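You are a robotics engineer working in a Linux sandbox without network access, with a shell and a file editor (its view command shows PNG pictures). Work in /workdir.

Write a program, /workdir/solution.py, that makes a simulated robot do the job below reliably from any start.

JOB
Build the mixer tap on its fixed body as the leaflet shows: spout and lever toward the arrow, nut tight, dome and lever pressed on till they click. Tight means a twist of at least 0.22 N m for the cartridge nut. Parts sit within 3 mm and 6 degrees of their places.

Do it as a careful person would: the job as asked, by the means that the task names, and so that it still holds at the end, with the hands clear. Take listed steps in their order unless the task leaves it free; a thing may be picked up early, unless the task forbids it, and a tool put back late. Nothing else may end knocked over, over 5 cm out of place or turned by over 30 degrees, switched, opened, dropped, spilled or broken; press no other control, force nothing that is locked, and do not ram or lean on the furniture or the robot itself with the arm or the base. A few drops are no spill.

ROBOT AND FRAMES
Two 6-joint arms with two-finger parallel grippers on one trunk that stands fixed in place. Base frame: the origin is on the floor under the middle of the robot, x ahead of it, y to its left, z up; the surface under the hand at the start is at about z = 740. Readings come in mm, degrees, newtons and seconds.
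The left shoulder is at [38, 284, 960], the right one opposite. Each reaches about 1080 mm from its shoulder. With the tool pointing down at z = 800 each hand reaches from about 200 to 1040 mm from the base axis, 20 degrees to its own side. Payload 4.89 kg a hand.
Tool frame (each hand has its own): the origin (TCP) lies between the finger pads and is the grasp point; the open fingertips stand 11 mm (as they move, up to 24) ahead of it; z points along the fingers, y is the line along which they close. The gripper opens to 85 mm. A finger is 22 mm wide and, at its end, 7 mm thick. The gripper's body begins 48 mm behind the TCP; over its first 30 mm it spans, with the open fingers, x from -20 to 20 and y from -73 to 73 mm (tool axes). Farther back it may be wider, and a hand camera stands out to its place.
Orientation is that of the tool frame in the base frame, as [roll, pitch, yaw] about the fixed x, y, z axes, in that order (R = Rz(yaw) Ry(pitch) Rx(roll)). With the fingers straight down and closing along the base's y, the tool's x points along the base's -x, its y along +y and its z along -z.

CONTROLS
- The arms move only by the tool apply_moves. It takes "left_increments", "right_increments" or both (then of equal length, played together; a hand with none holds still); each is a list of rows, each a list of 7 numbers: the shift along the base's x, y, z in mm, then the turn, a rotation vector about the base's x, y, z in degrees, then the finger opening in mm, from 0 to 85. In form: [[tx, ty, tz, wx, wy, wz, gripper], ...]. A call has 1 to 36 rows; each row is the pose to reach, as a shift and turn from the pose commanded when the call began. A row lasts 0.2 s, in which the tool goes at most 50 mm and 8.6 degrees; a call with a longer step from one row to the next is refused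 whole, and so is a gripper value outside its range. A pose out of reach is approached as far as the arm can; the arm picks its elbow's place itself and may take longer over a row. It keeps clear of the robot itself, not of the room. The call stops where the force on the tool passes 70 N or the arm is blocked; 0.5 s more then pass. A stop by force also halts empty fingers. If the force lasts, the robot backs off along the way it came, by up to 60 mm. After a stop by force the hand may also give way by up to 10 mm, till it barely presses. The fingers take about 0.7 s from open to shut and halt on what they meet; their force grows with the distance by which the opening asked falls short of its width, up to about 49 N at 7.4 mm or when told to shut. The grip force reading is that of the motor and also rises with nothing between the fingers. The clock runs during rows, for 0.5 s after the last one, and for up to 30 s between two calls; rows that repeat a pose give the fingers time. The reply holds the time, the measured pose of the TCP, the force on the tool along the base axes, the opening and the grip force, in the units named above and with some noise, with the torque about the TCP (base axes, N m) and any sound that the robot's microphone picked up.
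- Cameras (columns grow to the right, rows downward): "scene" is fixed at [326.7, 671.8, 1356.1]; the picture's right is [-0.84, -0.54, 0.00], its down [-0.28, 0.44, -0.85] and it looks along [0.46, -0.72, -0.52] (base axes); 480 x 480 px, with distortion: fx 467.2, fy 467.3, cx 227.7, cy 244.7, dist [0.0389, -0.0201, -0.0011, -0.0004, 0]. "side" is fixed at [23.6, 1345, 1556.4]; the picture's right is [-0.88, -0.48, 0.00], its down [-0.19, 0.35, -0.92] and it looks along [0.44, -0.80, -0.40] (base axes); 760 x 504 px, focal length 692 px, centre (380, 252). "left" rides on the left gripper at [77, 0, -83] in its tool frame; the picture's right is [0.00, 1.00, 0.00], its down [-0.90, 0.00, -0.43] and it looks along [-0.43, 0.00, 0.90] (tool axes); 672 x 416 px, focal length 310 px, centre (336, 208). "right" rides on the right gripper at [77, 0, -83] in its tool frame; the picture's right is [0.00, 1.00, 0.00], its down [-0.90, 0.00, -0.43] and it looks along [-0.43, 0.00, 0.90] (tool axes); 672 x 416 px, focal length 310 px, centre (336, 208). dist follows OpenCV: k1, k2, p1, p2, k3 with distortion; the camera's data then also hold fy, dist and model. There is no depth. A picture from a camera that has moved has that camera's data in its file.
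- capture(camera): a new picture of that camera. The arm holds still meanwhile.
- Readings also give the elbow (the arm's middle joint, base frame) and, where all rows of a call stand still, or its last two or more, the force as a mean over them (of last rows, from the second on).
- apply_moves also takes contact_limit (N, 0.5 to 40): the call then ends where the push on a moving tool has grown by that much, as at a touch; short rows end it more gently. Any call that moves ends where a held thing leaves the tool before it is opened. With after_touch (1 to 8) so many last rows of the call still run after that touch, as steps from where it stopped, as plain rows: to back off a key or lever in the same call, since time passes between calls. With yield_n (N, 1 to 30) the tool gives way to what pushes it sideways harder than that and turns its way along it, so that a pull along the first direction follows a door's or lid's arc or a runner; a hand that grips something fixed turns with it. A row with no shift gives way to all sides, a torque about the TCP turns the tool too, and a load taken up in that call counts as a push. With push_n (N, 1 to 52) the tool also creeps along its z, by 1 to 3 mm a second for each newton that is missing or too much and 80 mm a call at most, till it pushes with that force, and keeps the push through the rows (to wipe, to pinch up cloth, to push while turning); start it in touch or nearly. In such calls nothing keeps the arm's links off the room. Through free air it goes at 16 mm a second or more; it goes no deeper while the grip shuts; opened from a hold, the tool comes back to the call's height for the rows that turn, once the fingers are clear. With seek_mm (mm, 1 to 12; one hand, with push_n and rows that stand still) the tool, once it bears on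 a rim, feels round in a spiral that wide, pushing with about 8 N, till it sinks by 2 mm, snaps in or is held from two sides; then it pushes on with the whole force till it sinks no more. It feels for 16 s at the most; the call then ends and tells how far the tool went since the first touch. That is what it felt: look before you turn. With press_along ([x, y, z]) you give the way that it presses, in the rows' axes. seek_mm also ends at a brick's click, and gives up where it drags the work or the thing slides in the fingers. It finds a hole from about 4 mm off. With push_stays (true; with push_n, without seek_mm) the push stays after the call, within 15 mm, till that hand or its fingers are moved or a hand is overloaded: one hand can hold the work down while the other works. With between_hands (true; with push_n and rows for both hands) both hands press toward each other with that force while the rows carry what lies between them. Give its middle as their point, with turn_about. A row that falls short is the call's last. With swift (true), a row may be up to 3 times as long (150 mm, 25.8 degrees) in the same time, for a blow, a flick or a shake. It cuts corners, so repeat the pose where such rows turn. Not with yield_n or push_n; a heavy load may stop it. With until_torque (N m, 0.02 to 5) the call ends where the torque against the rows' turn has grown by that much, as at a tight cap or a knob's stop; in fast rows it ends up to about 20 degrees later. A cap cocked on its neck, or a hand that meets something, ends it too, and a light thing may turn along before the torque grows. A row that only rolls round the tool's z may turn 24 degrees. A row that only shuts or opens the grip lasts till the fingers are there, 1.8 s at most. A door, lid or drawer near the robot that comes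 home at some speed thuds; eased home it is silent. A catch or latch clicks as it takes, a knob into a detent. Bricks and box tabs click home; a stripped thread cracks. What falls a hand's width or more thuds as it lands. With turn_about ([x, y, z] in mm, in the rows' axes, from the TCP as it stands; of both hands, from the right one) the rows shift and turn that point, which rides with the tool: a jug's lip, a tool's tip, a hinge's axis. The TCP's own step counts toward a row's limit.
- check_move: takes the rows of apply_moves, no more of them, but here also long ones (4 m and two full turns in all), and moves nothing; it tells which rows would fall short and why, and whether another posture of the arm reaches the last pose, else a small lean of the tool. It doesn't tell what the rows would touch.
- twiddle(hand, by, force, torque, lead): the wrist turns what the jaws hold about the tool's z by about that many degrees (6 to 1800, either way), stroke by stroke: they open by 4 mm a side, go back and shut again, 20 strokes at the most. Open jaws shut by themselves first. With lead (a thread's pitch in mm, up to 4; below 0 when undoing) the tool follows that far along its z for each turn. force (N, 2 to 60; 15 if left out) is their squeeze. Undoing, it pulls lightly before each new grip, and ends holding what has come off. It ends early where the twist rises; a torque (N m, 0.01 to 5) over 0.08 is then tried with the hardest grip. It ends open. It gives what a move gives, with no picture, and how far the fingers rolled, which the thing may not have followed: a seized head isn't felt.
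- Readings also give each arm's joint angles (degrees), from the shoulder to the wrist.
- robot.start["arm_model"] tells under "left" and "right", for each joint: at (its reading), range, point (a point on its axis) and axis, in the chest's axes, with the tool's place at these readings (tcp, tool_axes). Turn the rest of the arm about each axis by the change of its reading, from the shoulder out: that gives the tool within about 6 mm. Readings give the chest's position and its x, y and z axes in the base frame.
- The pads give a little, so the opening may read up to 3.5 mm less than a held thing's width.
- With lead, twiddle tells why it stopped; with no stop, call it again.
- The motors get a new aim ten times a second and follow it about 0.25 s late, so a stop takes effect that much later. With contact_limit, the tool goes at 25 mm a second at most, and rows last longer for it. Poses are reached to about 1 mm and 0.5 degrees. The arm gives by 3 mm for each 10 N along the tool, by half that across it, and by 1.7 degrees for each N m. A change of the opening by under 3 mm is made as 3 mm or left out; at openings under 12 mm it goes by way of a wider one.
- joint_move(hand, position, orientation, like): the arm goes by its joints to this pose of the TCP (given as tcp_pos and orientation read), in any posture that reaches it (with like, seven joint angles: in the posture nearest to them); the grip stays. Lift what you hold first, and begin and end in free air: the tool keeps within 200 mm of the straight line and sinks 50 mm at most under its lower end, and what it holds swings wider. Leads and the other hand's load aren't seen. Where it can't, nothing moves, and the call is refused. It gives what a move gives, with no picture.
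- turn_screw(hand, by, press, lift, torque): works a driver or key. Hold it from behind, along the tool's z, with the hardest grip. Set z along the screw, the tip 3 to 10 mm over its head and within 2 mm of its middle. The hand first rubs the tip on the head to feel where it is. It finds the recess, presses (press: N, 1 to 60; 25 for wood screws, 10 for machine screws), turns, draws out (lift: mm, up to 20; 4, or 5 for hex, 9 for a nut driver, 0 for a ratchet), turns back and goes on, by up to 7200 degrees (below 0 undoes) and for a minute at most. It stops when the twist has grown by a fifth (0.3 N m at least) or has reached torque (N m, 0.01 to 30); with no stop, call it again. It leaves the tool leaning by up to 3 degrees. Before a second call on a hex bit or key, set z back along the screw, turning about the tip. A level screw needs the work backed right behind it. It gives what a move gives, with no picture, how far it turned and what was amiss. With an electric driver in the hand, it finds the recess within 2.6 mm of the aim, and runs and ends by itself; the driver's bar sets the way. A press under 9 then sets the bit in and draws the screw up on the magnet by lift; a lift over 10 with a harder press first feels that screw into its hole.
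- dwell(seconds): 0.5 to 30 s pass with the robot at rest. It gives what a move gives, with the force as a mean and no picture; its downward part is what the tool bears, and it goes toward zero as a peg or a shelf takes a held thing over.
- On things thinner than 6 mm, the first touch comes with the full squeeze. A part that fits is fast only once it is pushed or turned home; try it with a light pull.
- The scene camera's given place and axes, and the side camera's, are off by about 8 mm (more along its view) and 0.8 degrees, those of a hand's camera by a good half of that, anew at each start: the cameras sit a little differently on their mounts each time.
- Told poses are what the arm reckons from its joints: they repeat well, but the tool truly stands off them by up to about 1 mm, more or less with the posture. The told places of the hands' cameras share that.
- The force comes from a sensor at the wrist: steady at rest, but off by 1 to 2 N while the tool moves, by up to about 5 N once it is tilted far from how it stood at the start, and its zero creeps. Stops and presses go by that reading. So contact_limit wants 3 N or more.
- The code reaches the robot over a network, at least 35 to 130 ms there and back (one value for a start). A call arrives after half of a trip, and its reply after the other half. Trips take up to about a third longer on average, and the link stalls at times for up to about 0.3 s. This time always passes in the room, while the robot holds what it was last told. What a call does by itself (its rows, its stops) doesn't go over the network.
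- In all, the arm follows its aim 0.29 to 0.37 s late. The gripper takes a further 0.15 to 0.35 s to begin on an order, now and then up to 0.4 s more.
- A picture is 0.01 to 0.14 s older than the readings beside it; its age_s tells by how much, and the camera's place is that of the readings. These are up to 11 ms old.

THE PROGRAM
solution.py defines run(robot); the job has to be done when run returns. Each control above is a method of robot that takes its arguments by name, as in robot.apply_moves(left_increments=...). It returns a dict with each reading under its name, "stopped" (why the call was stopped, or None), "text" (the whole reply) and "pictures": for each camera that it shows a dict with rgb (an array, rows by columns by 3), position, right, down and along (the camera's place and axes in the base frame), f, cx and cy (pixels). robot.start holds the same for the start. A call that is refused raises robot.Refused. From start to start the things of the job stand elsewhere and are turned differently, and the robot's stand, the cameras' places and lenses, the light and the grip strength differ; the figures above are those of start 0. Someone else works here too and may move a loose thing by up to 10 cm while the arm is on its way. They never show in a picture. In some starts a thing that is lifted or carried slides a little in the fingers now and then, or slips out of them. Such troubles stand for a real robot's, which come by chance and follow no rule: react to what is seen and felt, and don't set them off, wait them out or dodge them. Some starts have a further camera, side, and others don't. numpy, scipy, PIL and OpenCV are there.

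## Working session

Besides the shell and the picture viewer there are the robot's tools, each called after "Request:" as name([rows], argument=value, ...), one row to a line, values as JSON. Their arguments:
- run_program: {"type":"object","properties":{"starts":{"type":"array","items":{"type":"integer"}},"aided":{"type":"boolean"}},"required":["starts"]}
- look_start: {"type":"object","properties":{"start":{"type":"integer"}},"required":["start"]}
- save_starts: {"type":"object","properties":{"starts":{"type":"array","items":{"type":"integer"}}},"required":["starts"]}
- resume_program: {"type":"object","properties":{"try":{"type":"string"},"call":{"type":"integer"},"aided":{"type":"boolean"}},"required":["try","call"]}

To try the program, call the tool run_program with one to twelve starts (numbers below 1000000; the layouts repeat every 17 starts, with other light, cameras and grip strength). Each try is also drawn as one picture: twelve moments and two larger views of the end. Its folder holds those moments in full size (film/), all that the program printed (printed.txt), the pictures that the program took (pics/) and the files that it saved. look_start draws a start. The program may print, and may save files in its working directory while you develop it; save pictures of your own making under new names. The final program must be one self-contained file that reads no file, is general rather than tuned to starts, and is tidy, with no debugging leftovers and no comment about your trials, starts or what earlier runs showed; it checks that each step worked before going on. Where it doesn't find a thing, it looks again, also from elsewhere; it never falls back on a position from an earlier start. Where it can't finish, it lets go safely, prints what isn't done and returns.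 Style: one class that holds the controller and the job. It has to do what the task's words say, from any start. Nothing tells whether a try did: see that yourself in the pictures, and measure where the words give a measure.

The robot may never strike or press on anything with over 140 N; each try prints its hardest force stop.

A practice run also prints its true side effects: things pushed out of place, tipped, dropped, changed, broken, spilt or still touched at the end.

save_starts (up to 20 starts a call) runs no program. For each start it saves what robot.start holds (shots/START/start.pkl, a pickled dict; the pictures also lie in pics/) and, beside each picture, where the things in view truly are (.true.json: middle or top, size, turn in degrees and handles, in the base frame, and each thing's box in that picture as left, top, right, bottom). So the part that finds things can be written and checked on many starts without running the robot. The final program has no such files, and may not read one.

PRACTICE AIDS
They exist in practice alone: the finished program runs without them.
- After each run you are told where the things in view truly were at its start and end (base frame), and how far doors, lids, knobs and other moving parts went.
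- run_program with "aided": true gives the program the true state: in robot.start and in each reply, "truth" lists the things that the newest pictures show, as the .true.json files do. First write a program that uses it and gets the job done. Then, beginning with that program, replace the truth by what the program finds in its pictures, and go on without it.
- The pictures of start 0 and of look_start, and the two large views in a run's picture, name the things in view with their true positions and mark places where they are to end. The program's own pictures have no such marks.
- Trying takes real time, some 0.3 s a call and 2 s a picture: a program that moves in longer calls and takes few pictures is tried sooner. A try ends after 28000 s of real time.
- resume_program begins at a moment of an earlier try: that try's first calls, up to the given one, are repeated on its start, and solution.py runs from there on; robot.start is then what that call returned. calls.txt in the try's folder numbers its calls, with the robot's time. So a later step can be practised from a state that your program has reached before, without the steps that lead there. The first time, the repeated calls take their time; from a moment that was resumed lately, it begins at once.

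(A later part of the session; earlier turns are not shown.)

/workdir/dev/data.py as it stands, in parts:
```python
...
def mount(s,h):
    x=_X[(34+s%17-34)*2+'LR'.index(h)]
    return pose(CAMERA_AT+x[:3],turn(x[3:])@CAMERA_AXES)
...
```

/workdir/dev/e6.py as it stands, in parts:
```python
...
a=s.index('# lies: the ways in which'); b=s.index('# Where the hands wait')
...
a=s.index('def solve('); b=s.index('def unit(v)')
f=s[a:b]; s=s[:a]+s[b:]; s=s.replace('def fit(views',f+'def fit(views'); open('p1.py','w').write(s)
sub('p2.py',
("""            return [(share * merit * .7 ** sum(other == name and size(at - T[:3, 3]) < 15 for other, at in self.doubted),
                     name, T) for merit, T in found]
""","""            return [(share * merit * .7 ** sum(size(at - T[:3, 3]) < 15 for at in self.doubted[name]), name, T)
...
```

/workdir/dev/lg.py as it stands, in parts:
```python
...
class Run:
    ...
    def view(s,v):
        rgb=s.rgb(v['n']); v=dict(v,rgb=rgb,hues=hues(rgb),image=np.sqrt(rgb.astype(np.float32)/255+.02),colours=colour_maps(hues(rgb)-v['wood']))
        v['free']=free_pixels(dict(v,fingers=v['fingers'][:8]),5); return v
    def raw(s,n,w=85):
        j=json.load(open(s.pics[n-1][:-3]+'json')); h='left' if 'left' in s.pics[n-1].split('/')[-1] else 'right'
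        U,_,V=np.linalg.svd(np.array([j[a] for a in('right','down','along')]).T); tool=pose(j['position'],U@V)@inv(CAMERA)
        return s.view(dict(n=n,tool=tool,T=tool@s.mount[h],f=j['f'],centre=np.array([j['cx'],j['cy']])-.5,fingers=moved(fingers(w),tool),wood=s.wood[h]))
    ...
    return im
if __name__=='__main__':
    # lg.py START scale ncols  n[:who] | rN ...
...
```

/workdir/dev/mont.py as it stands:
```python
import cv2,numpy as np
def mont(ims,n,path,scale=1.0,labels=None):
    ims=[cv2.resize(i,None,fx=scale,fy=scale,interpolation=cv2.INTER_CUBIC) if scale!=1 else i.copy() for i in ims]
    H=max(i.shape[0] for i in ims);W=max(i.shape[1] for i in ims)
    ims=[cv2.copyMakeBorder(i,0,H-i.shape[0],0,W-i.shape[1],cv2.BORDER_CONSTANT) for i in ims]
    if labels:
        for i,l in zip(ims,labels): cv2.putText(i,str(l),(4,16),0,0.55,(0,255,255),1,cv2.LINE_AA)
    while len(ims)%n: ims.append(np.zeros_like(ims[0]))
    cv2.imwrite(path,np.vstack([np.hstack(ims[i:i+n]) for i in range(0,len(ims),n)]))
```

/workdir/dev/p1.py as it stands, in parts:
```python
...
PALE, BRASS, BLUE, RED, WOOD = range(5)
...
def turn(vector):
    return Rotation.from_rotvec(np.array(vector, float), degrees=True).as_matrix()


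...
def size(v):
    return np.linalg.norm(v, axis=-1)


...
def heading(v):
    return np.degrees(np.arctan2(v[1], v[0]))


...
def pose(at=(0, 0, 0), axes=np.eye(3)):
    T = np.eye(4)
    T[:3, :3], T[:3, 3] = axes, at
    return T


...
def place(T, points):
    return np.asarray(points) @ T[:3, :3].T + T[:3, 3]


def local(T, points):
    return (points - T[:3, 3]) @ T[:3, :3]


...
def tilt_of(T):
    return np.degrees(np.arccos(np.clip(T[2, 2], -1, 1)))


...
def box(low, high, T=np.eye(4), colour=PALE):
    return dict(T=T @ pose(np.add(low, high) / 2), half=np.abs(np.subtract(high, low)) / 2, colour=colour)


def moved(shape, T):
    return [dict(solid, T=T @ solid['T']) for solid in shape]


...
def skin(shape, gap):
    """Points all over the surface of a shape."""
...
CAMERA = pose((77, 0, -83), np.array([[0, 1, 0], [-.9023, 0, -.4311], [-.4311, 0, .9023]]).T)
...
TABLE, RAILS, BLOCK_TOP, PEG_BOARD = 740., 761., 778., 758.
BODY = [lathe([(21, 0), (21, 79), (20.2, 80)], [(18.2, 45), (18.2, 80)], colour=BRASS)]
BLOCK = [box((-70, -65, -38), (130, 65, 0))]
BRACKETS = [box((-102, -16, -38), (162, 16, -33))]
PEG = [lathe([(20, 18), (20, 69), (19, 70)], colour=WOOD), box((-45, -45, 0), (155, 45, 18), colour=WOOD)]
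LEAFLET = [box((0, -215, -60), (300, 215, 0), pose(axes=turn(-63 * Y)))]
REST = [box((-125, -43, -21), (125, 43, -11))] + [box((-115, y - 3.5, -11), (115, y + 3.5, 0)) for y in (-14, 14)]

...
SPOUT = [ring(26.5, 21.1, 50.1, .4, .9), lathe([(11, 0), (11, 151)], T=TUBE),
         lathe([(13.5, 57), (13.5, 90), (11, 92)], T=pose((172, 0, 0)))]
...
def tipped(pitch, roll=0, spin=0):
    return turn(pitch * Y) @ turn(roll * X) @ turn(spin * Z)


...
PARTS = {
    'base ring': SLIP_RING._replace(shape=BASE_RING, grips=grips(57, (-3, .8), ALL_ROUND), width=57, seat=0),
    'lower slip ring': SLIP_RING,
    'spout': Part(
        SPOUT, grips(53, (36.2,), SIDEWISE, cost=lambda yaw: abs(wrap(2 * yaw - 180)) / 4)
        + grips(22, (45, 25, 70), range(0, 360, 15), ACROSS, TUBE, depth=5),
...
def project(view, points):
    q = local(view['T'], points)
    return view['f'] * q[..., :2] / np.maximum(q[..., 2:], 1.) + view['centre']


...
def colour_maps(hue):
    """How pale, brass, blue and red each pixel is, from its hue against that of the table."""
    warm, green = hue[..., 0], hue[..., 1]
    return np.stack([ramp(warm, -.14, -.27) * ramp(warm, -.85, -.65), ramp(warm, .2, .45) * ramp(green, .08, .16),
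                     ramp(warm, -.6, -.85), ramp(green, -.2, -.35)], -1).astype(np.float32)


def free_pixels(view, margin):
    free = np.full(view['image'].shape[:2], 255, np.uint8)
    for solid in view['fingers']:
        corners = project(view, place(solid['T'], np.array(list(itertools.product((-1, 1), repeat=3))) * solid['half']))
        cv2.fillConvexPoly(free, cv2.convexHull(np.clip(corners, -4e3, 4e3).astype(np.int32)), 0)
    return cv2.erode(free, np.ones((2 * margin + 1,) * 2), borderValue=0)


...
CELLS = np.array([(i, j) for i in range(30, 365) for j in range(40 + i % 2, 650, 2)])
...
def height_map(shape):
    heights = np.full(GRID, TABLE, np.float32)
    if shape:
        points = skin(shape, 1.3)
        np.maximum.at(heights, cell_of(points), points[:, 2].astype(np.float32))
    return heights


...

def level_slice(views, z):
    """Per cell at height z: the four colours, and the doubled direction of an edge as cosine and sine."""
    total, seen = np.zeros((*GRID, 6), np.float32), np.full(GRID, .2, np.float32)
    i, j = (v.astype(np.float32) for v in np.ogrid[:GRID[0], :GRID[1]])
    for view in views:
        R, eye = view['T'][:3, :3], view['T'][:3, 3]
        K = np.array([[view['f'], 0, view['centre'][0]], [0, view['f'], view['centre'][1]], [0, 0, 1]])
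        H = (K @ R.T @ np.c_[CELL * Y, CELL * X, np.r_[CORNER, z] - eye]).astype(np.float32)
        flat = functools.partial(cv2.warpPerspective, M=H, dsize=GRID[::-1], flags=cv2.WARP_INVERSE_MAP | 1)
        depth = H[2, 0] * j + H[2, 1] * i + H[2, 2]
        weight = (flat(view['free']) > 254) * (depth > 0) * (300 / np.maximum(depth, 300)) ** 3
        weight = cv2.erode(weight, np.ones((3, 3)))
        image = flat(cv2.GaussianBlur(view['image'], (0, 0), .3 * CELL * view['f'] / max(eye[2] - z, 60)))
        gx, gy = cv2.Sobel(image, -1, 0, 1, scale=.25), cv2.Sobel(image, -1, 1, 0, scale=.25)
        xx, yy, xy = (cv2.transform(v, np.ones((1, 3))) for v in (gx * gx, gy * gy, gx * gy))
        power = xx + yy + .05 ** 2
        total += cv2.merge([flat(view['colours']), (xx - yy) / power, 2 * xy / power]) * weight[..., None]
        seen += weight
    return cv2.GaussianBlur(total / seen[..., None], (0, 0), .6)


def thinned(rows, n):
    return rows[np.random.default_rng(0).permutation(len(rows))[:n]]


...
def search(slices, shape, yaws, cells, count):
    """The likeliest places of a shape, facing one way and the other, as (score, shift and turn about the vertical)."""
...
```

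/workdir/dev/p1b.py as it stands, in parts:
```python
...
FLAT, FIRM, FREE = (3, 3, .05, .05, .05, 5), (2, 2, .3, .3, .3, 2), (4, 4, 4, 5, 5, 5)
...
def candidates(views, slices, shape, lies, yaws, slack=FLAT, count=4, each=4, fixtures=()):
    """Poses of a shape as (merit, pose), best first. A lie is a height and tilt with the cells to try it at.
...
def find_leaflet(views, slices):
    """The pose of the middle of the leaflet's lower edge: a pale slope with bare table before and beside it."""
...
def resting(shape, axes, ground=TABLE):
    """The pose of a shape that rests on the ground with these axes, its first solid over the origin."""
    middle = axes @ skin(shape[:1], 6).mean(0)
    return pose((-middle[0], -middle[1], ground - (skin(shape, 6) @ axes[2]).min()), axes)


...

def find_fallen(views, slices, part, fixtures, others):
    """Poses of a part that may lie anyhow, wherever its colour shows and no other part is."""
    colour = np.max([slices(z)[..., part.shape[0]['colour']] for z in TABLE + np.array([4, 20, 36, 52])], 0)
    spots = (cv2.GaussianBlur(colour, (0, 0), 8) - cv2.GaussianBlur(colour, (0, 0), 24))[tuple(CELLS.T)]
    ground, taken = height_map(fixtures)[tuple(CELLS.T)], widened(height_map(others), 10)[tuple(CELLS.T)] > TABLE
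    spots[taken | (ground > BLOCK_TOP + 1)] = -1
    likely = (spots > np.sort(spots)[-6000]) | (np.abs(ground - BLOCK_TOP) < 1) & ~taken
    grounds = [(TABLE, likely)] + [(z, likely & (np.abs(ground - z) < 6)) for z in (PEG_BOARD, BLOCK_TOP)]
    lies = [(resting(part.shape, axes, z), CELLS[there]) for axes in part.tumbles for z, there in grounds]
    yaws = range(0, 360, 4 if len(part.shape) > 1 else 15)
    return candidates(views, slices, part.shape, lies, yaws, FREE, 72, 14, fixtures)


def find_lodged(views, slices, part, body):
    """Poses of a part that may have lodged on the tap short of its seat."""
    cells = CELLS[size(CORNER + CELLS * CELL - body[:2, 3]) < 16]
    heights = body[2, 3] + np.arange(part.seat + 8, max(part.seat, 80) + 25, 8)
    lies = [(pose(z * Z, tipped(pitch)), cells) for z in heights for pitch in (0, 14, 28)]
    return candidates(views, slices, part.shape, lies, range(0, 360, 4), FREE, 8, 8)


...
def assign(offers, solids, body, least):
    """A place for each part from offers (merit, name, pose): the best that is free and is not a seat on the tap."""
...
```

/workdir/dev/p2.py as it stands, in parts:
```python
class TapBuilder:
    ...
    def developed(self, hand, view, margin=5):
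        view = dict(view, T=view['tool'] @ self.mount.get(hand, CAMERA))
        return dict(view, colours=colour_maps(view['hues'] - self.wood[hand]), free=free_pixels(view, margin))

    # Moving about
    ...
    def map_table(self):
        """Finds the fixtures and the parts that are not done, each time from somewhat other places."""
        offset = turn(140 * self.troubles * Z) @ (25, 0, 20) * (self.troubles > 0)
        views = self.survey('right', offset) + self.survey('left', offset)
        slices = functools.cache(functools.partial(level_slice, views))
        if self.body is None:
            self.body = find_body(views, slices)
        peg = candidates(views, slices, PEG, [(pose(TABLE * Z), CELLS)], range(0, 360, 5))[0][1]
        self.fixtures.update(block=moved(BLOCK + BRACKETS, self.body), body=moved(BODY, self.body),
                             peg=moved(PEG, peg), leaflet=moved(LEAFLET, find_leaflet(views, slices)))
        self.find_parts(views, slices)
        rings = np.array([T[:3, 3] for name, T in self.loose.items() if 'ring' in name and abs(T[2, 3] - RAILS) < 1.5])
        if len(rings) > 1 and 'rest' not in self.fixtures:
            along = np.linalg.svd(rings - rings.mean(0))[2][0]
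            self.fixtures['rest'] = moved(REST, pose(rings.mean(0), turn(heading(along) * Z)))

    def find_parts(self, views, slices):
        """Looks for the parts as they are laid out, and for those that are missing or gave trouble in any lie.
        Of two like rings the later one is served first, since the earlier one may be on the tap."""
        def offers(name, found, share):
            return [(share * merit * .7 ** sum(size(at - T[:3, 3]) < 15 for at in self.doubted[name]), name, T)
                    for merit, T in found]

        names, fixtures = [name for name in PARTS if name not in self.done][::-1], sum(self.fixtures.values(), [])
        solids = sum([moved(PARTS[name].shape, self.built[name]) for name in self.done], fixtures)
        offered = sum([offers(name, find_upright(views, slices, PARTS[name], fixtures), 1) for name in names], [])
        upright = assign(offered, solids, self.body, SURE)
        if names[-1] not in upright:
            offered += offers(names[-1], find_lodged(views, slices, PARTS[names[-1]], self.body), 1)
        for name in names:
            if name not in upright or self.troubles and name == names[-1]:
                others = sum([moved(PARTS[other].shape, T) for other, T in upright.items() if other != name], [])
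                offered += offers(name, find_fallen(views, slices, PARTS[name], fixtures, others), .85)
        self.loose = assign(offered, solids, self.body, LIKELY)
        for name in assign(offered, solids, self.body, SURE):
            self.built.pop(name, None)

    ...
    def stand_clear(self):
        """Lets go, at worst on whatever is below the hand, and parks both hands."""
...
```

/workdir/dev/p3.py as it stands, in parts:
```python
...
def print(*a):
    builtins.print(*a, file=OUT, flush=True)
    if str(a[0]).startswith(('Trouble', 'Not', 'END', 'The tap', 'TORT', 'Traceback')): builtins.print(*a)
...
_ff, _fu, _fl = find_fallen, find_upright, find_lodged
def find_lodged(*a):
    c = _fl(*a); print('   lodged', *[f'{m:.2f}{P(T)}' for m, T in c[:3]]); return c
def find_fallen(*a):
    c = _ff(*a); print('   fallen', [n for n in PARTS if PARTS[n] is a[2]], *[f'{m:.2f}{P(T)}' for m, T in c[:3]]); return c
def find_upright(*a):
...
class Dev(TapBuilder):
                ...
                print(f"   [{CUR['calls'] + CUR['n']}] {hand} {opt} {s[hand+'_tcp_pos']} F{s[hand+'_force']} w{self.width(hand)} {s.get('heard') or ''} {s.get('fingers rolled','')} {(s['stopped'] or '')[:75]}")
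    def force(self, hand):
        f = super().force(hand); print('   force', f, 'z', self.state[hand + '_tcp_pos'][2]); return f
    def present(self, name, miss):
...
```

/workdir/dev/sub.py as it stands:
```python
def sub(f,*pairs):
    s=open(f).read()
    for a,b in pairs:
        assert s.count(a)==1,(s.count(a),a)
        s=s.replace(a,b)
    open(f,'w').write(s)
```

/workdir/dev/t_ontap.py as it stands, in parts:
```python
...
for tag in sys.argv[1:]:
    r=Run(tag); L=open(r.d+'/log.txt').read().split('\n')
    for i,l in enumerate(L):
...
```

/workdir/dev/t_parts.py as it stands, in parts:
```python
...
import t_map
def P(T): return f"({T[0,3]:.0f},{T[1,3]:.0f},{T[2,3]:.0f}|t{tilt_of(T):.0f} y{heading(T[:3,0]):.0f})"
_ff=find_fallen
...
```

```bash
cd /workdir/dev; cat > t_reg.py <<'E'
from lg import *
import re
from multiprocessing import Pool
cv2.setNumThreads(1)
def P(T): return f"({T[0,3]:.0f},{T[1,3]:.0f},{T[2,3]:.0f}|t{tilt_of(T):.0f} y{heading(T[:3,0]):.0f})"
def cases(tag):
    r=Run(tag); s=''.join(p.split('_')[-1][0] for p in r.pics); firsts=[m.start()+1 for m in re.finditer('r{6}l{11}',s)]
    blocks=open(r.d+'/log.txt').read().split('map_table ()')[1:]
    for k,(f,b) in enumerate(zip(firsts,blocks)):
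        body=re.search(r'body \(([\d.-]+),([\d.-]+),([\d.-]+)\|t0.0 y([\d.-]+)\)',b)
        for m in re.finditer(r"fallen \['([a-z ]+)'\] (\S+ \S+)",b):
            yield tag,k,f,m[1],m[2],[float(v) for v in body.groups()]
def job(c):
    tag,k,first,name,old,b=c; r=Run(tag); views=[r.raw(n) for n in range(first,first+17)]
    slices=functools.cache(functools.partial(level_slice,views)); body=pose(b[:3],turn(b[3]*Z))
    peg = candidates(views, slices, PEG, [(pose(TABLE * Z), CELLS)], range(0, 360, 5))[0][1]
    fx=moved(BLOCK+BRACKETS+BODY,body)+moved(PEG,peg)+moved(LEAFLET, find_leaflet(views, slices))
    names=list(PARTS); done=names[:names.index(name)]
    solids=sum([moved(PARTS[n].shape,body@pose(PARTS[n].seat*Z,turn((PARTS[n].aim or 0)*Z))) for n in done],fx)
    t0=time.process_time(); c=find_fallen(views,slices,PARTS[name],fx,[]); t=time.process_time()-t0
    c=[(m,T) for m,T in c if assign([(m,name,T)],solids,body,0)]; out=[]
    for m,T in c:
        if all(size((T-U)[:2,3])>45 for _,U in out): out.append((m,T))
    return f"{tag}.{k} {name:9s} old {old} | "+' '.join(f'{m:.2f}{P(T)}' for m,T in out[:4])+f' {t:.0f}s'
if __name__=='__main__':
    want=sys.argv[1:]; jobs=[c for tag in sorted({w.split('.')[0] for w in want}) for c in cases(tag) if c[0] in want or f'{c[0]}.{c[1]}' in want]
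    with Pool(2) as p:
        for s in p.imap(job,jobs): print(s,flush=True)
E
time python t_reg.py 66.1 66.2 66.3 66.4 60 65.1 65.2 59.1 59.2 59.3 59.4 61.1 61.2 61.3
```

```text
59.1 spout     old 0.24(732.4,292.5,794.0|t169.3 y135.4) | 0.22(991,36,766|t82 y77) 0.19(1007,107,867|t77 y178) 0.18(913,766,832|t96 y53) 0.17(940,806,777|t100 y39) 99s
59.2 cartridge old 0.62(544.8,98.6,756.6|t81.9 y-92.0) | 0.62(545,99,757|t82 y-92) 0.08(860,196,749|t44 y-163) 0.08(768,124,779|t1 y-0) 0.08(388,418,755|t59 y99) 36s
59.3 lever     old 0.59(582.2,264.8,761.6|t90.2 y88.3) | 0.65(582,265,762|t90 y88) 0.36(964,49,750|t54 y-93) 0.36(957,167,759|t55 y88) 0.29(958,214,758|t58 y-91) 66s
59.4 lever     old 0.54(636.8,227.6,760.2|t86.6 y36.8) | 0.53(637,227,761|t89 y37) 0.39(985,199,774|t138 y76) 0.38(960,41,755|t50 y91) 0.34(951,248,758|t52 y-87) 66s
60.1 cartridge old 0.69(762.6,370.8,756.7|t89.9 y165.6) | 0.69(763,371,757|t90 y166) 0.11(869,-93,765|t28 y109) 0.09(772,199,776|t7 y-16) 0.08(683,213,785|t30 y59) 36s
61.1 spout     old 0.60(587.8,92.1,750.8|t25.6 y99.3) | 0.27(601,107,795|t155 y87) 0.17(917,360,781|t91 y-68) 0.16(917,53,852|t74 y69) 0.16(874,103,781|t62 y99) 106s
61.2 cartridge old 0.58(640.3,18.7,756.8|t89.9 y-132.5) | 0.58(640,19,757|t90 y-132) 0.08(681,258,781|t4 y162) 0.08(711,321,795|t61 y-84) 0.07(619,219,787|t32 y84) 37s
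61.3 lever     old 0.54(527.5,288.2,760.8|t90.9 y66.7) | 0.58(528,288,761|t91 y67) 0.37(889,354,759|t57 y-101) 0.33(914,132,792|t145 y-80) 0.31(915,65,797|t121 y74) 70s
65.1 nut       old 0.46(884.0,781.3,756.7|t43.4 y180.0) | 0.46(884,781,757|t43 y180) 0.32(484,794,769|t134 y-0) 0.17(730,67,801|t88 y-0) 0.15(779,46,764|t69 y0) 23s
65.2 lever     old 0.76(692.9,274.2,765.0|t175.6 y99.2) | 0.77(693,274,766|t176 y99) 0.39(1013,237,753|t49 y-93) 0.35(1038,177,775|t134 y-79) 0.30(1000,775,764|t87 y-119) 64s
66.1 dome      old 0.55(766.0,93.5,774.7|t158.5 y-77.0) | 0.55(766,93,775|t158 y-77) 0.24(795,321,817|t109 y-99) 0.22(993,442,764|t54 y89) 0.22(824,273,812|t116 y-90) 29s
66.2 dome      old 0.21(811.4,320.3,768.9|t85.5 y93.7) | 0.34(974,139,768|t50 y88) 0.33(996,440,766|t49 y87) 0.30(552,108,768|t93 y90) 0.22(1005,345,776|t136 y-105) 28s
66.3 dome      old 0.26(1011.6,111.1,763.2|t92.0 y0.6) | 0.31(976,154,767|t49 y88) 0.31(553,108,767|t90 y90) 0.25(1009,321,811|t104 y52) 0.25(828,283,810|t110 y-90) 30s
66.4 dome      old 0.20(793.2,313.1,811.4|t104.6 y-94.0) | 0.32(973,166,769|t47 y88) 0.32(552,107,766|t91 y92) 0.24(795,326,819|t109 y-99) 0.20(827,290,805|t116 y-90) 30s
real	8m2.507s
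user	13m39.309s
sys	0m4.145s
```

```bash
cd /workdir/dev; cat > e1.py <<'E'
from sub import sub
sub('p1.py',
('''def free_pixels(view, margin):
    free = np.full(view['image'].shape[:2], 255, np.uint8)
    for solid in view['fingers']:
        corners = project(view, place(solid['T'], np.array(list(itertools.product((-1, 1), repeat=3))) * solid['half']))
        cv2.fillConvexPoly(free, cv2.convexHull(np.clip(corners, -4e3, 4e3).astype(np.int32)), 0)
    return cv2.erode(free, np.ones((2 * margin + 1,) * 2), borderValue=0)
''','''def masked(view, margin=5, solids=()):
    """The view without the pixels in and around the fingers and these solids."""
    free = np.full(view['image'].shape[:2], 255, np.uint8)
    for solid in [*view['fingers'], *solids]:
        points = skin([solid], 15)
        uv = project(view, points[local(view['T'], points)[:, 2] > 10])
        if len(uv):
            cv2.fillConvexPoly(free, cv2.convexHull(uv.astype(np.int32)), 0)
    return dict(view, free=cv2.erode(free, np.ones((2 * margin + 1,) * 2), borderValue=0))
'''),
('''def level_slice(views, z):''','''def level_slice(views, z):'''),
('''def thinned(rows, n):''','''def sliced(views):
    return functools.cache(functools.partial(level_slice, views))


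def thinned(rows, n):'''))
sub('p2.py',
('''        view = dict(view, T=view['tool'] @ self.mount.get(hand, CAMERA))
        return dict(view, colours=colour_maps(view['hues'] - self.wood[hand]), free=free_pixels(view, margin))
''','''        colours = colour_maps(view['hues'] - self.wood[hand])
        return masked(dict(view, T=view['tool'] @ self.mount.get(hand, CAMERA), colours=colours), margin)
'''),
("        slices = functools.cache(functools.partial(level_slice, views))\n","        slices = sliced(views)\n"),
("        self.find_parts(views, slices)\n","        self.find_parts(views)\n"),
('''    def find_parts(self, views, slices):
''','''    def find_parts(self, whole_views):
'''),
('''        solids = sum([moved(PARTS[name].shape, self.built[name]) for name in self.done], fixtures)
''','''        mounted = sum([moved(PARTS[name].shape, self.built[name]) for name in self.done], [])
        views = [masked(view, solids=self.fixtures['leaflet'] + mounted) for view in whole_views]
        slices, solids = sliced(views), fixtures + mounted
'''),
("find_lodged(views, slices, PARTS[names[-1]], self.body)","find_lodged(whole_views, PARTS[names[-1]], self.body)"))
sub('p1b.py',
("def find_lodged(views, slices, part, body):","def find_lodged(views, part, body):"),
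("candidates(views, slices, part.shape, lies, range(0, 360, 4), FREE, 8, 8)","candidates(views, sliced(views), part.shape, lies, range(0, 360, 4), FREE, 8, 8)"))
sub('lg.py',("v['free']=free_pixels(dict(v,fingers=v['fingers'][:8]),5); return v","v['free']=masked(dict(v,fingers=v['fingers'][:8]))['free']; return v"))
sub('t_reg.py',("    t0=time.process_time();","    views=[masked(v,solids=solids[len(fx)-1:]) for v in views]; slices=sliced(views)\n    t0=time.process_time();"))
E
python e1.py; grep -n free_pixels *.py | cut -c1-120; cat > t_e.py <<'E'
from t_reg import *
import t_reg
_fit=fit
def dbg(views,shape,T,*a,**k):
    R,q=_fit(views,shape,T,*a,**k)
    if size(T[:2,3]-AT)<45: print('   ',P(T),'->',P(R),f'{q:.2f}')
    return R,q
import lg; lg.fit=dbg
for tag,k,AT in (('66',2,(562,108)),('61',1,(588,92))):
    c=[c for c in cases(tag) if c[1]==k][0]; print(c); print(job(c))
r=Run('66'); c=[c for c in cases('66') if c[1]==2][0]; views=[r.raw(n) for n in range(88,105)]; body=pose(c[5][:3],turn(c[5][3]*Z))
sol=moved(LEAFLET, find_leaflet(views, sliced(views)))+moved(SPOUT,body@pose(12*Z))
mont([cv2.resize((v['rgb'][:,:,::-1]*(.45+.55*(masked(v,solids=sol)['free'][...,None]>0))).astype(np.uint8),None,fx=.6,fy=.6) for v in views],4,'/tmp/a.png')
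E
python t_e.py
```

```text
e1.py:3:('''def free_pixels(view, margin):
e1.py:27:        return dict(view, colours=colour_maps(view['hues'] - self.wood[hand]), free=free_pixels(view, margin))
e1.py:45:sub('lg.py',("v['free']=free_pixels(dict(v,fingers=v['fingers'][:8]),5); return v","v['free']=masked(dict(v,fin
sol_020.py:325:def free_pixels(view, margin):
sol_020.py:718:        return dict(view, free=free_pixels(view, margin))
t_map.py:12:            v['free']=free_pixels(v,5); V.append(v)
t_mask.py:13:    v['fingers']=moved(fingers2(p['w']),v['tool']); f=free_pixels(v,0); im[cv2.Canny(f,50,100)>0]=(0,255,0)
t_p1.py:7:    v['free']=free_pixels(v,margin); return v
('66', 2, 88, 'dome', '0.21(811.4,320.3,768.9|t85.5 y93.7)', [775.9, 219.2, 778.0, 90.4])
    (562,111,760|t45 y75) -> (562,109,763|t48 y78) 0.30
    (565,107,754|t30 y-135) -> (563,103,756|t27 y-137) 0.29
66.2 dome      old 0.21(811.4,320.3,768.9|t85.5 y93.7) | 0.38(829,248,805|t111 y-90) 0.27(829,311,805|t111 y-90) 0.21(746,165,806|t118 y180) 0.18(784,447,738|t2 y-75) 27s
('61', 1, 32, 'spout', '0.60(587.8,92.1,750.8|t25.6 y99.3)', [676.2, 219.6, 778.0, 89.8])
    (579,93,755|t36 y102) -> (588,92,751|t26 y99) 0.61
    (604,108,796|t149 y86) -> (601,107,795|t155 y87) 0.37
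    (619,102,766|t90 y80) -> (616,98,766|t87 y78) 0.29
    (578,97,754|t31 y98) -> (581,98,749|t26 y97) 0.37
    (593,108,742|t4 y68) -> (592,108,741|t8 y71) 0.29
    (581,99,753|t29 y110) -> (580,102,749|t25 y107) 0.32
    (578,90,755|t36 y-18) -> (581,91,753|t31 y-17) 0.32
    (581,94,753|t29 y158) -> (586,92,751|t26 y160) 0.40
    (571,97,766|t90 y112) -> (571,94,767|t93 y111) 0.29
    (579,100,753|t29 y-86) -> (582,96,750|t26 y-86) 0.34
    (597,111,797|t168 y96) -> (599,110,794|t165 y93) 0.37
    (581,94,752|t28 y142) -> (581,93,751|t29 y143) 0.31
    (580,95,753|t29 y-50) -> (587,92,751|t25 y-49) 0.40
    (601,111,796|t160 y-144) -> (600,109,796|t155 y-149) 0.35
61.1 spout     old 0.60(587.8,92.1,750.8|t25.6 y99.3) | 0.60(588,92,751|t26 y99) 0.16(797,-386,852|t83 y-5) 0.14(640,227,805|t91 y-91) 0.13(673,259,808|t74 y-98) 88s
```

View /tmp/a.png

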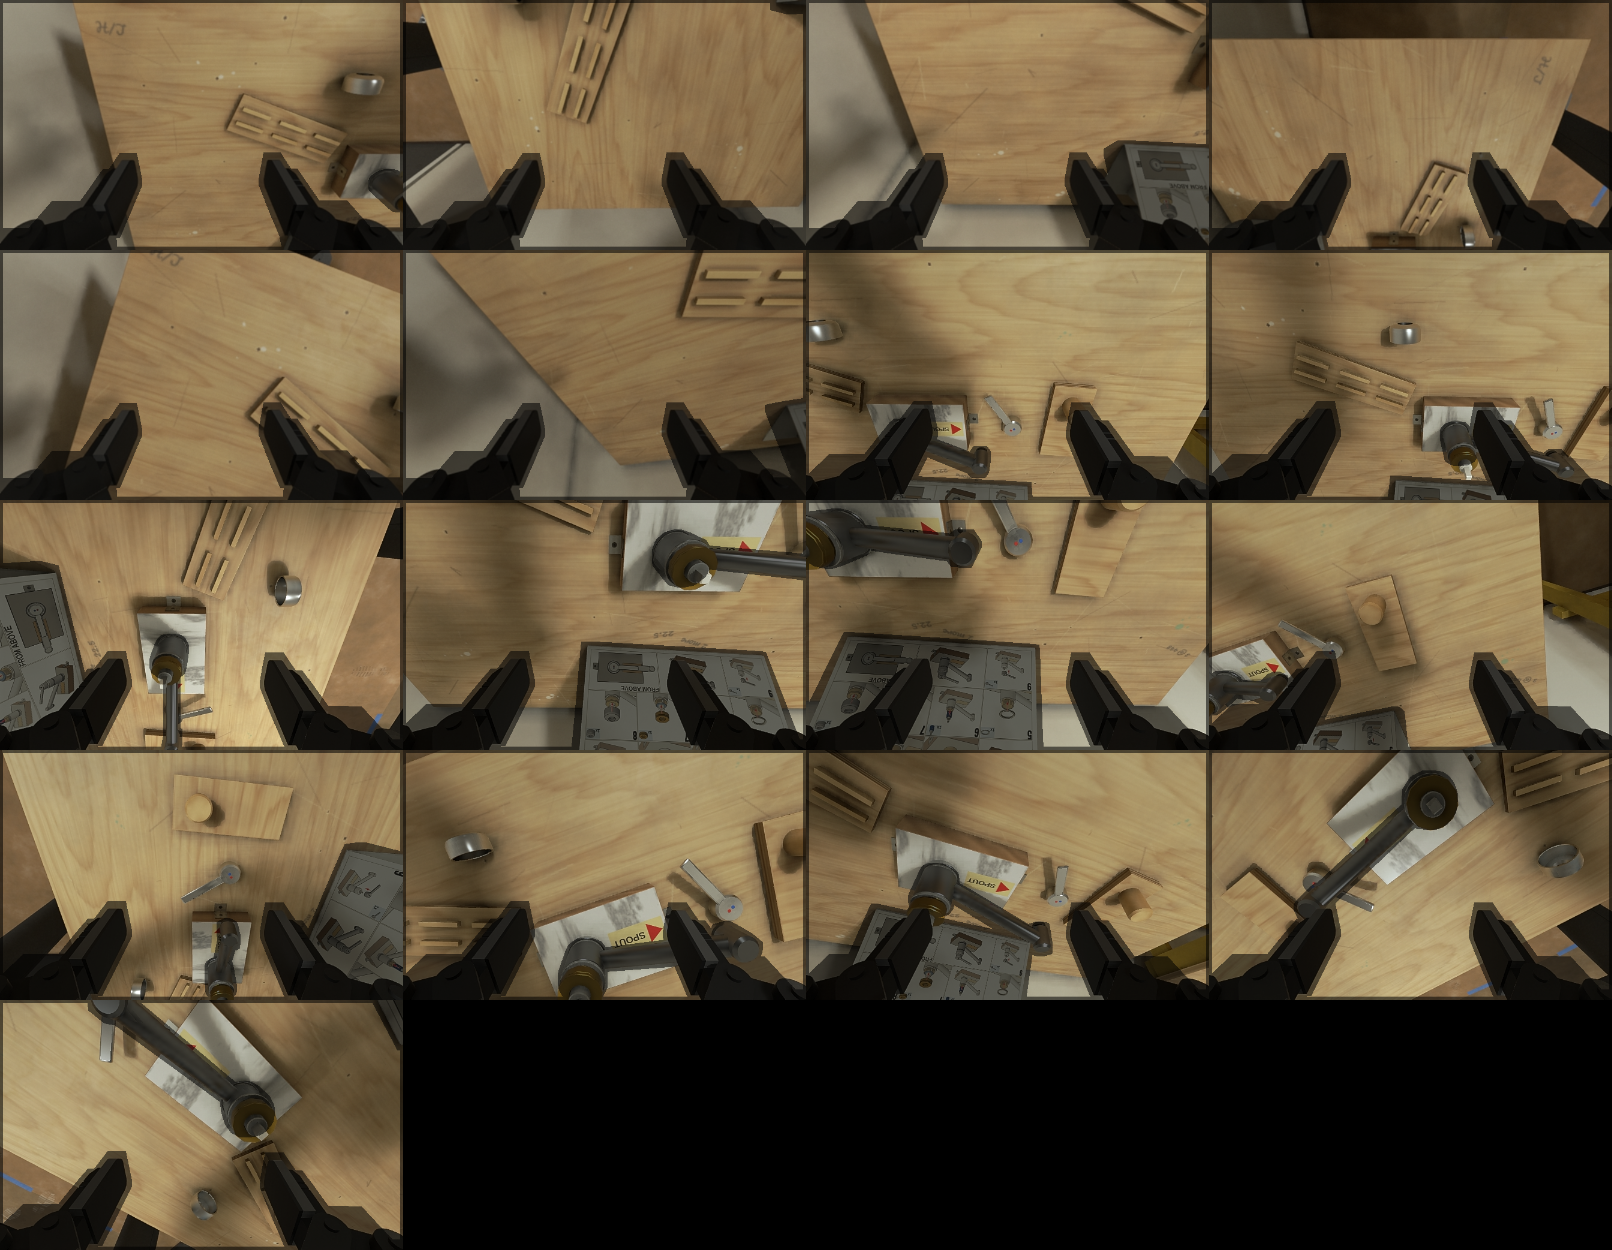

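```bash
cd /workdir/dev; cat > e1.py <<'E'
from sub import sub
import re
s=open('p1b.py').read()
a=s.index('def find_fallen'); b=s.index('def find_lodged')
s=s[:a]+'''def find_fallen(views, slices, part, fixtures, others):
    """Poses of a part that may lie anyhow: on the block, or where its colour shows and nothing known accounts for it."""
    known = [solid for solid in fixtures + others if solid['colour'] != WOOD]
    bare = sliced([masked(view, solids=known) for view in views])
    colour = np.max([bare(z)[..., part.shape[0]['colour']] for z in TABLE + np.array([4, 20, 36, 52])], 0)
    spots = (cv2.GaussianBlur(colour, (0, 0), 8) - cv2.GaussianBlur(colour, (0, 0), 24))[tuple(CELLS.T)]
    ground, likely = height_map(fixtures)[tuple(CELLS.T)], spots > np.sort(spots)[-5000]
    found, yaws = [], range(0, 360, 4 if len(part.shape) > 1 else 15)
    for source, z, there in ((bare, TABLE, likely), (bare, PEG_BOARD, likely & (np.abs(ground - PEG_BOARD) < 9)),
                             (slices, BLOCK_TOP, np.abs(ground - BLOCK_TOP) < 1)):
        lies = [(resting(part.shape, axes, z), CELLS[there]) for axes in part.tumbles]
        found += candidates(views, source, part.shape, lies, yaws, FREE, 48, 16, fixtures + others)
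    return found


'''+s[b:]
open('p1b.py','w').write(s)
sub('p1b.py',
("def find_lodged(views, part, body):","def find_lodged(views, slices, part, body):"),
("candidates(views, sliced(views), part.shape, lies, range(0, 360, 4), FREE, 8, 8)","candidates(views, slices, part.shape, lies, range(0, 360, 4), FREE, 8, 8)"))
sub('p1.py',("REST = [box((-125, -43, -21), (125, 43, -11))] + [box((-115, y - 3.5, -11), (115, y + 3.5, 0)) for y in (-14, 14)]",
"REST = [box((-125, -43, -21), (125, 43, -11), colour=WOOD),\n        *[box((-115, y - 3.5, -11), (115, y + 3.5, 0), colour=WOOD) for y in (-14, 14)]]"))
sub('p2.py',
("        self.find_parts(views)\n","        self.find_parts(views, slices)\n"),
('''    def find_parts(self, whole_views):
''','''    def find_parts(self, views, slices):
'''),
('''        views = [masked(view, solids=self.fixtures['leaflet'] + mounted) for view in whole_views]
        slices, solids = sliced(views), fixtures + mounted
''','''        solids = fixtures + mounted
'''),
("if other != name], [])\n                offered","if other != name], mounted)\n                offered"),
("find_lodged(whole_views, PARTS[names[-1]], self.body)","find_lodged(views, slices, PARTS[names[-1]], self.body)"))
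sub('p3.py',("    c = _ff(*a); print","    c = sorted(_ff(*a), key=lambda e: -e[0]); print"))
sub('t_reg.py',("    views=[masked(v,solids=solids[len(fx)-1:]) for v in views]; slices=sliced(views)\n    t0=time.process_time(); c=find_fallen(views,slices,PARTS[name],fx,[]);",
"    others=solids[len(fx):]+sum([moved(PARTS[n].shape,pose((x,y,z),turn(yaw*Z)@tipped(t))) for n,(x,y,z,t,yaw) in rest.items() if n!=name],[])\n    t0=time.process_time(); c=sorted(find_fallen(views,slices,PARTS[name],fx,others),key=lambda e:-e[0]); pickle.dump((tag,first,name,c,solids,body),open(f'/tmp/reg_{tag}.{k}.pkl','wb'));"),
("tag,k,first,name,old,b=c;","tag,k,first,name,old,b,rest=c;"),
("[float(v) for v in body.groups()]","[float(v) for v in body.groups()],{q[0].strip():[float(v) for v in q[1:]] for q in re.findall(r'([a-z ]+)\\(([\\d.-]+),([\\d.-]+),([\\d.-]+)\\|t([\\d.]+) y([\\d.-]+)\\)',b[body.end():].split('\\n')[0])}"))
E
python e1.py; time python t_reg.py 66.1 66.2 66.3 66.4 60 65.1 65.2 59.1 59.2 59.3 59.4 61.1 61.3
```

```text
59.1 spout     old 0.24(732.4,292.5,794.0|t169.3 y135.4) | 0.68(745,280,748|t19 y135) 0.19(1007,107,867|t77 y178) 0.18(913,766,832|t96 y53) 0.17(940,806,777|t100 y39) 122s
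59.2 cartridge old 0.62(544.8,98.6,756.6|t81.9 y-92.0) | 0.62(545,99,757|t82 y-92) 0.08(768,124,779|t1 y-0) 0.07(723,64,786|t28 y147) 0.07(700,191,778|t2 y163) 36s
59.3 lever     old 0.59(582.2,264.8,761.6|t90.2 y88.3) | 0.65(582,265,762|t90 y88) 0.28(971,792,761|t91 y-118) 0.21(738,175,803|t85 y81) 0.19(410,-181,809|t91 y-136) 74s
59.4 lever     old 0.54(636.8,227.6,760.2|t86.6 y36.8) | 0.59(637,227,761|t89 y37) 0.30(964,781,767|t111 y-127) 0.24(741,179,800|t92 y80) 0.21(715,250,842|t91 y-105) 71s
60.1 cartridge old 0.69(762.6,370.8,756.7|t89.9 y165.6) | 0.74(763,371,757|t90 y166) 0.15(742,413,770|t108 y55) 0.09(772,199,776|t7 y-16) 0.08(683,213,785|t30 y59) 37s
61.1 spout     old 0.60(587.8,92.1,750.8|t25.6 y99.3) | 0.63(588,92,751|t26 y99) 0.18(559,280,760|t88 y-101) 0.16(797,-386,852|t83 y-5) 0.15(905,273,819|t71 y-114) 106s
61.3 lever     old 0.54(527.5,288.2,760.8|t90.9 y66.7) | 0.60(528,288,761|t91 y67) 0.23(688,270,803|t91 y81) 0.21(689,352,832|t90 y-81) 0.17(478,-407,761|t171 y-0) 74s
65.1 nut       old 0.46(884.0,781.3,756.7|t43.4 y180.0) | 0.46(884,781,757|t43 y180) 0.32(484,794,769|t134 y-0) 0.17(730,67,801|t88 y-0) 0.15(768,205,803|t82 y85) 27s
65.2 lever     old 0.76(692.9,274.2,765.0|t175.6 y99.2) | 0.74(693,274,766|t176 y99) 0.28(1008,780,767|t111 y-130) 0.19(729,141,808|t107 y150) 0.18(976,732,821|t115 y51) 57s
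66.1 dome      old 0.55(766.0,93.5,774.7|t158.5 y-77.0) | 0.47(766,93,775|t159 y-104) 0.24(795,321,817|t109 y-99) 0.22(824,273,812|t116 y-90) 0.20(718,277,805|t103 y90) 28s
66.2 dome      old 0.21(811.4,320.3,768.9|t85.5 y93.7) | 0.43(576,109,768|t89 y-89) 0.25(423,-240,766|t49 y-90) 0.19(747,165,807|t118 y176) 0.18(827,242,807|t115 y-90) 36s
66.3 dome      old 0.26(1011.6,111.1,763.2|t92.0 y0.6) | 0.40(576,108,768|t90 y-89) 0.25(1009,321,811|t104 y52) 0.25(828,283,810|t110 y-90) 0.17(399,-236,768|t90 y160) 35s
66.4 dome      old 0.20(793.2,313.1,811.4|t104.6 y-94.0) | 0.44(576,109,768|t89 y-89) 0.24(795,326,819|t109 y-99) 0.20(827,290,805|t116 y-90) 0.19(737,168,809|t120 y180) 33s
real	7m18.087s
user	13m41.166s
sys	0m5.212s
```

```bash
cd /workdir/dev; sed -n 344,352p ../runs/027_start66/calls.txt | cut -c1-160; cat > e1.py <<'E'
from sub import sub
sub('p3.py',("    def force(self, hand):\n","""    def find_parts(self, *a):
        if DONE and not self.built:
            self.done = list(DONE); self.built = {n: self.body @ pose(PARTS[n].seat * Z, turn((PARTS[n].aim or 0) * Z)) for n in DONE}
        return super().find_parts(*a)
    def persist(self, name):
        return name in DONE or super().persist(name)
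    def build(self):
        for name in PARTS:
            if name in DONE: continue
            if not self.persist(name): break
            self.done.append(name)
        self.stand_clear(); print('Not done:', [n for n in PARTS if n not in self.done])
    def force(self, hand):
"""))
E
python e1.py; cat p4.py; echo "TORTURE = {}; DONE = list(PARTS)[:6]" > p4.py; cat mk.sh; sh mk.sh; cd ..; python -c "import solution"
```

```text
344 889.2 s capture
345 897.2 s apply_moves
346 900.0 s apply_moves
347 902.6 s apply_moves
348 904.4 s apply_moves
349 906.2 s apply_moves
350 908.5 s apply_moves
351 910.0 s apply_moves
352 911.4 s apply_moves
TORTURE = {}
cd /workdir/dev; if [ "$1" = final ]; then cat p1.py p1b.py p2.py > ../solution.py; else cat p1.py p1b.py p2.py p3.py p4.py > ../solution.py; fi; python -m py_compile ../solution.py && wc -l ../solution.py
1470 ../solution.py
```

Request:
resume_program(try="027_start66", call=349)

```text
start 66: the program ran to its end; ended at 2515 s after 708 calls; force stops 0; side effects: none; picture: runs/028_start66/film.png
truly, at the start (base frame, mm): base ring middle [702.0, 80.0, 765.0], turned -111.0 degrees; slip ring middle [672.0, 1.0, 763.0], turned -111.0 degrees; slip ring middle [642.0, -79.0, 763.0], turned -111.0 degrees; swivel spout middle [804.0, 575.0, 804.0], turned 175.0 degrees; tap cartridge middle [920.0, 131.0, 775.0], turned 15.0 degrees; cartridge nut middle [859.0, -176.0, 748.0], turned 84.0 degrees; dome cover middle [969.0, -10.0, 754.0], turned -33.0 degrees; tap lever middle [748.0, 432.0, 759.0], turned 29.0 degrees; ring rest middle [672.0, 1.0, 750.0], turned -111.0 degrees
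truly, at the end (base frame, mm): base ring middle [775.0, 220.0, 782.0], turned -170.0 degrees; slip ring middle [776.0, 220.0, 842.0], turned 180.0 degrees; slip ring middle [775.0, 219.0, 788.0], turned 180.0 degrees; swivel spout middle [775.0, 300.0, 835.0], turned -90.0 degrees; tap cartridge middle [774.0, 220.0, 857.0], turned -90.0 degrees; cartridge nut middle [775.0, 220.0, 856.0], turned 79.0 degrees; dome cover middle [599.0, 221.0, 754.0], turned -22.0 degrees; tap lever middle [748.0, 432.0, 759.0], turned 29.0 degrees; spout peg middle [778.0, 577.0, 775.0], turned -95.0 degrees
Trouble with the dome: the dome does not go on.
Trouble with the dome: the dome does not go on.
Trouble with the dome: the dome does not go on.
Trouble with the dome: the dome does not go on.
Trouble with the dome: the dome does not go on.
Trouble with the dome: the dome does not go on.
Trouble with the dome: the dome does not go on.
Not done: ['dome', 'lever']
END t=2515 cpu=485 pics=206 troubles=7
```

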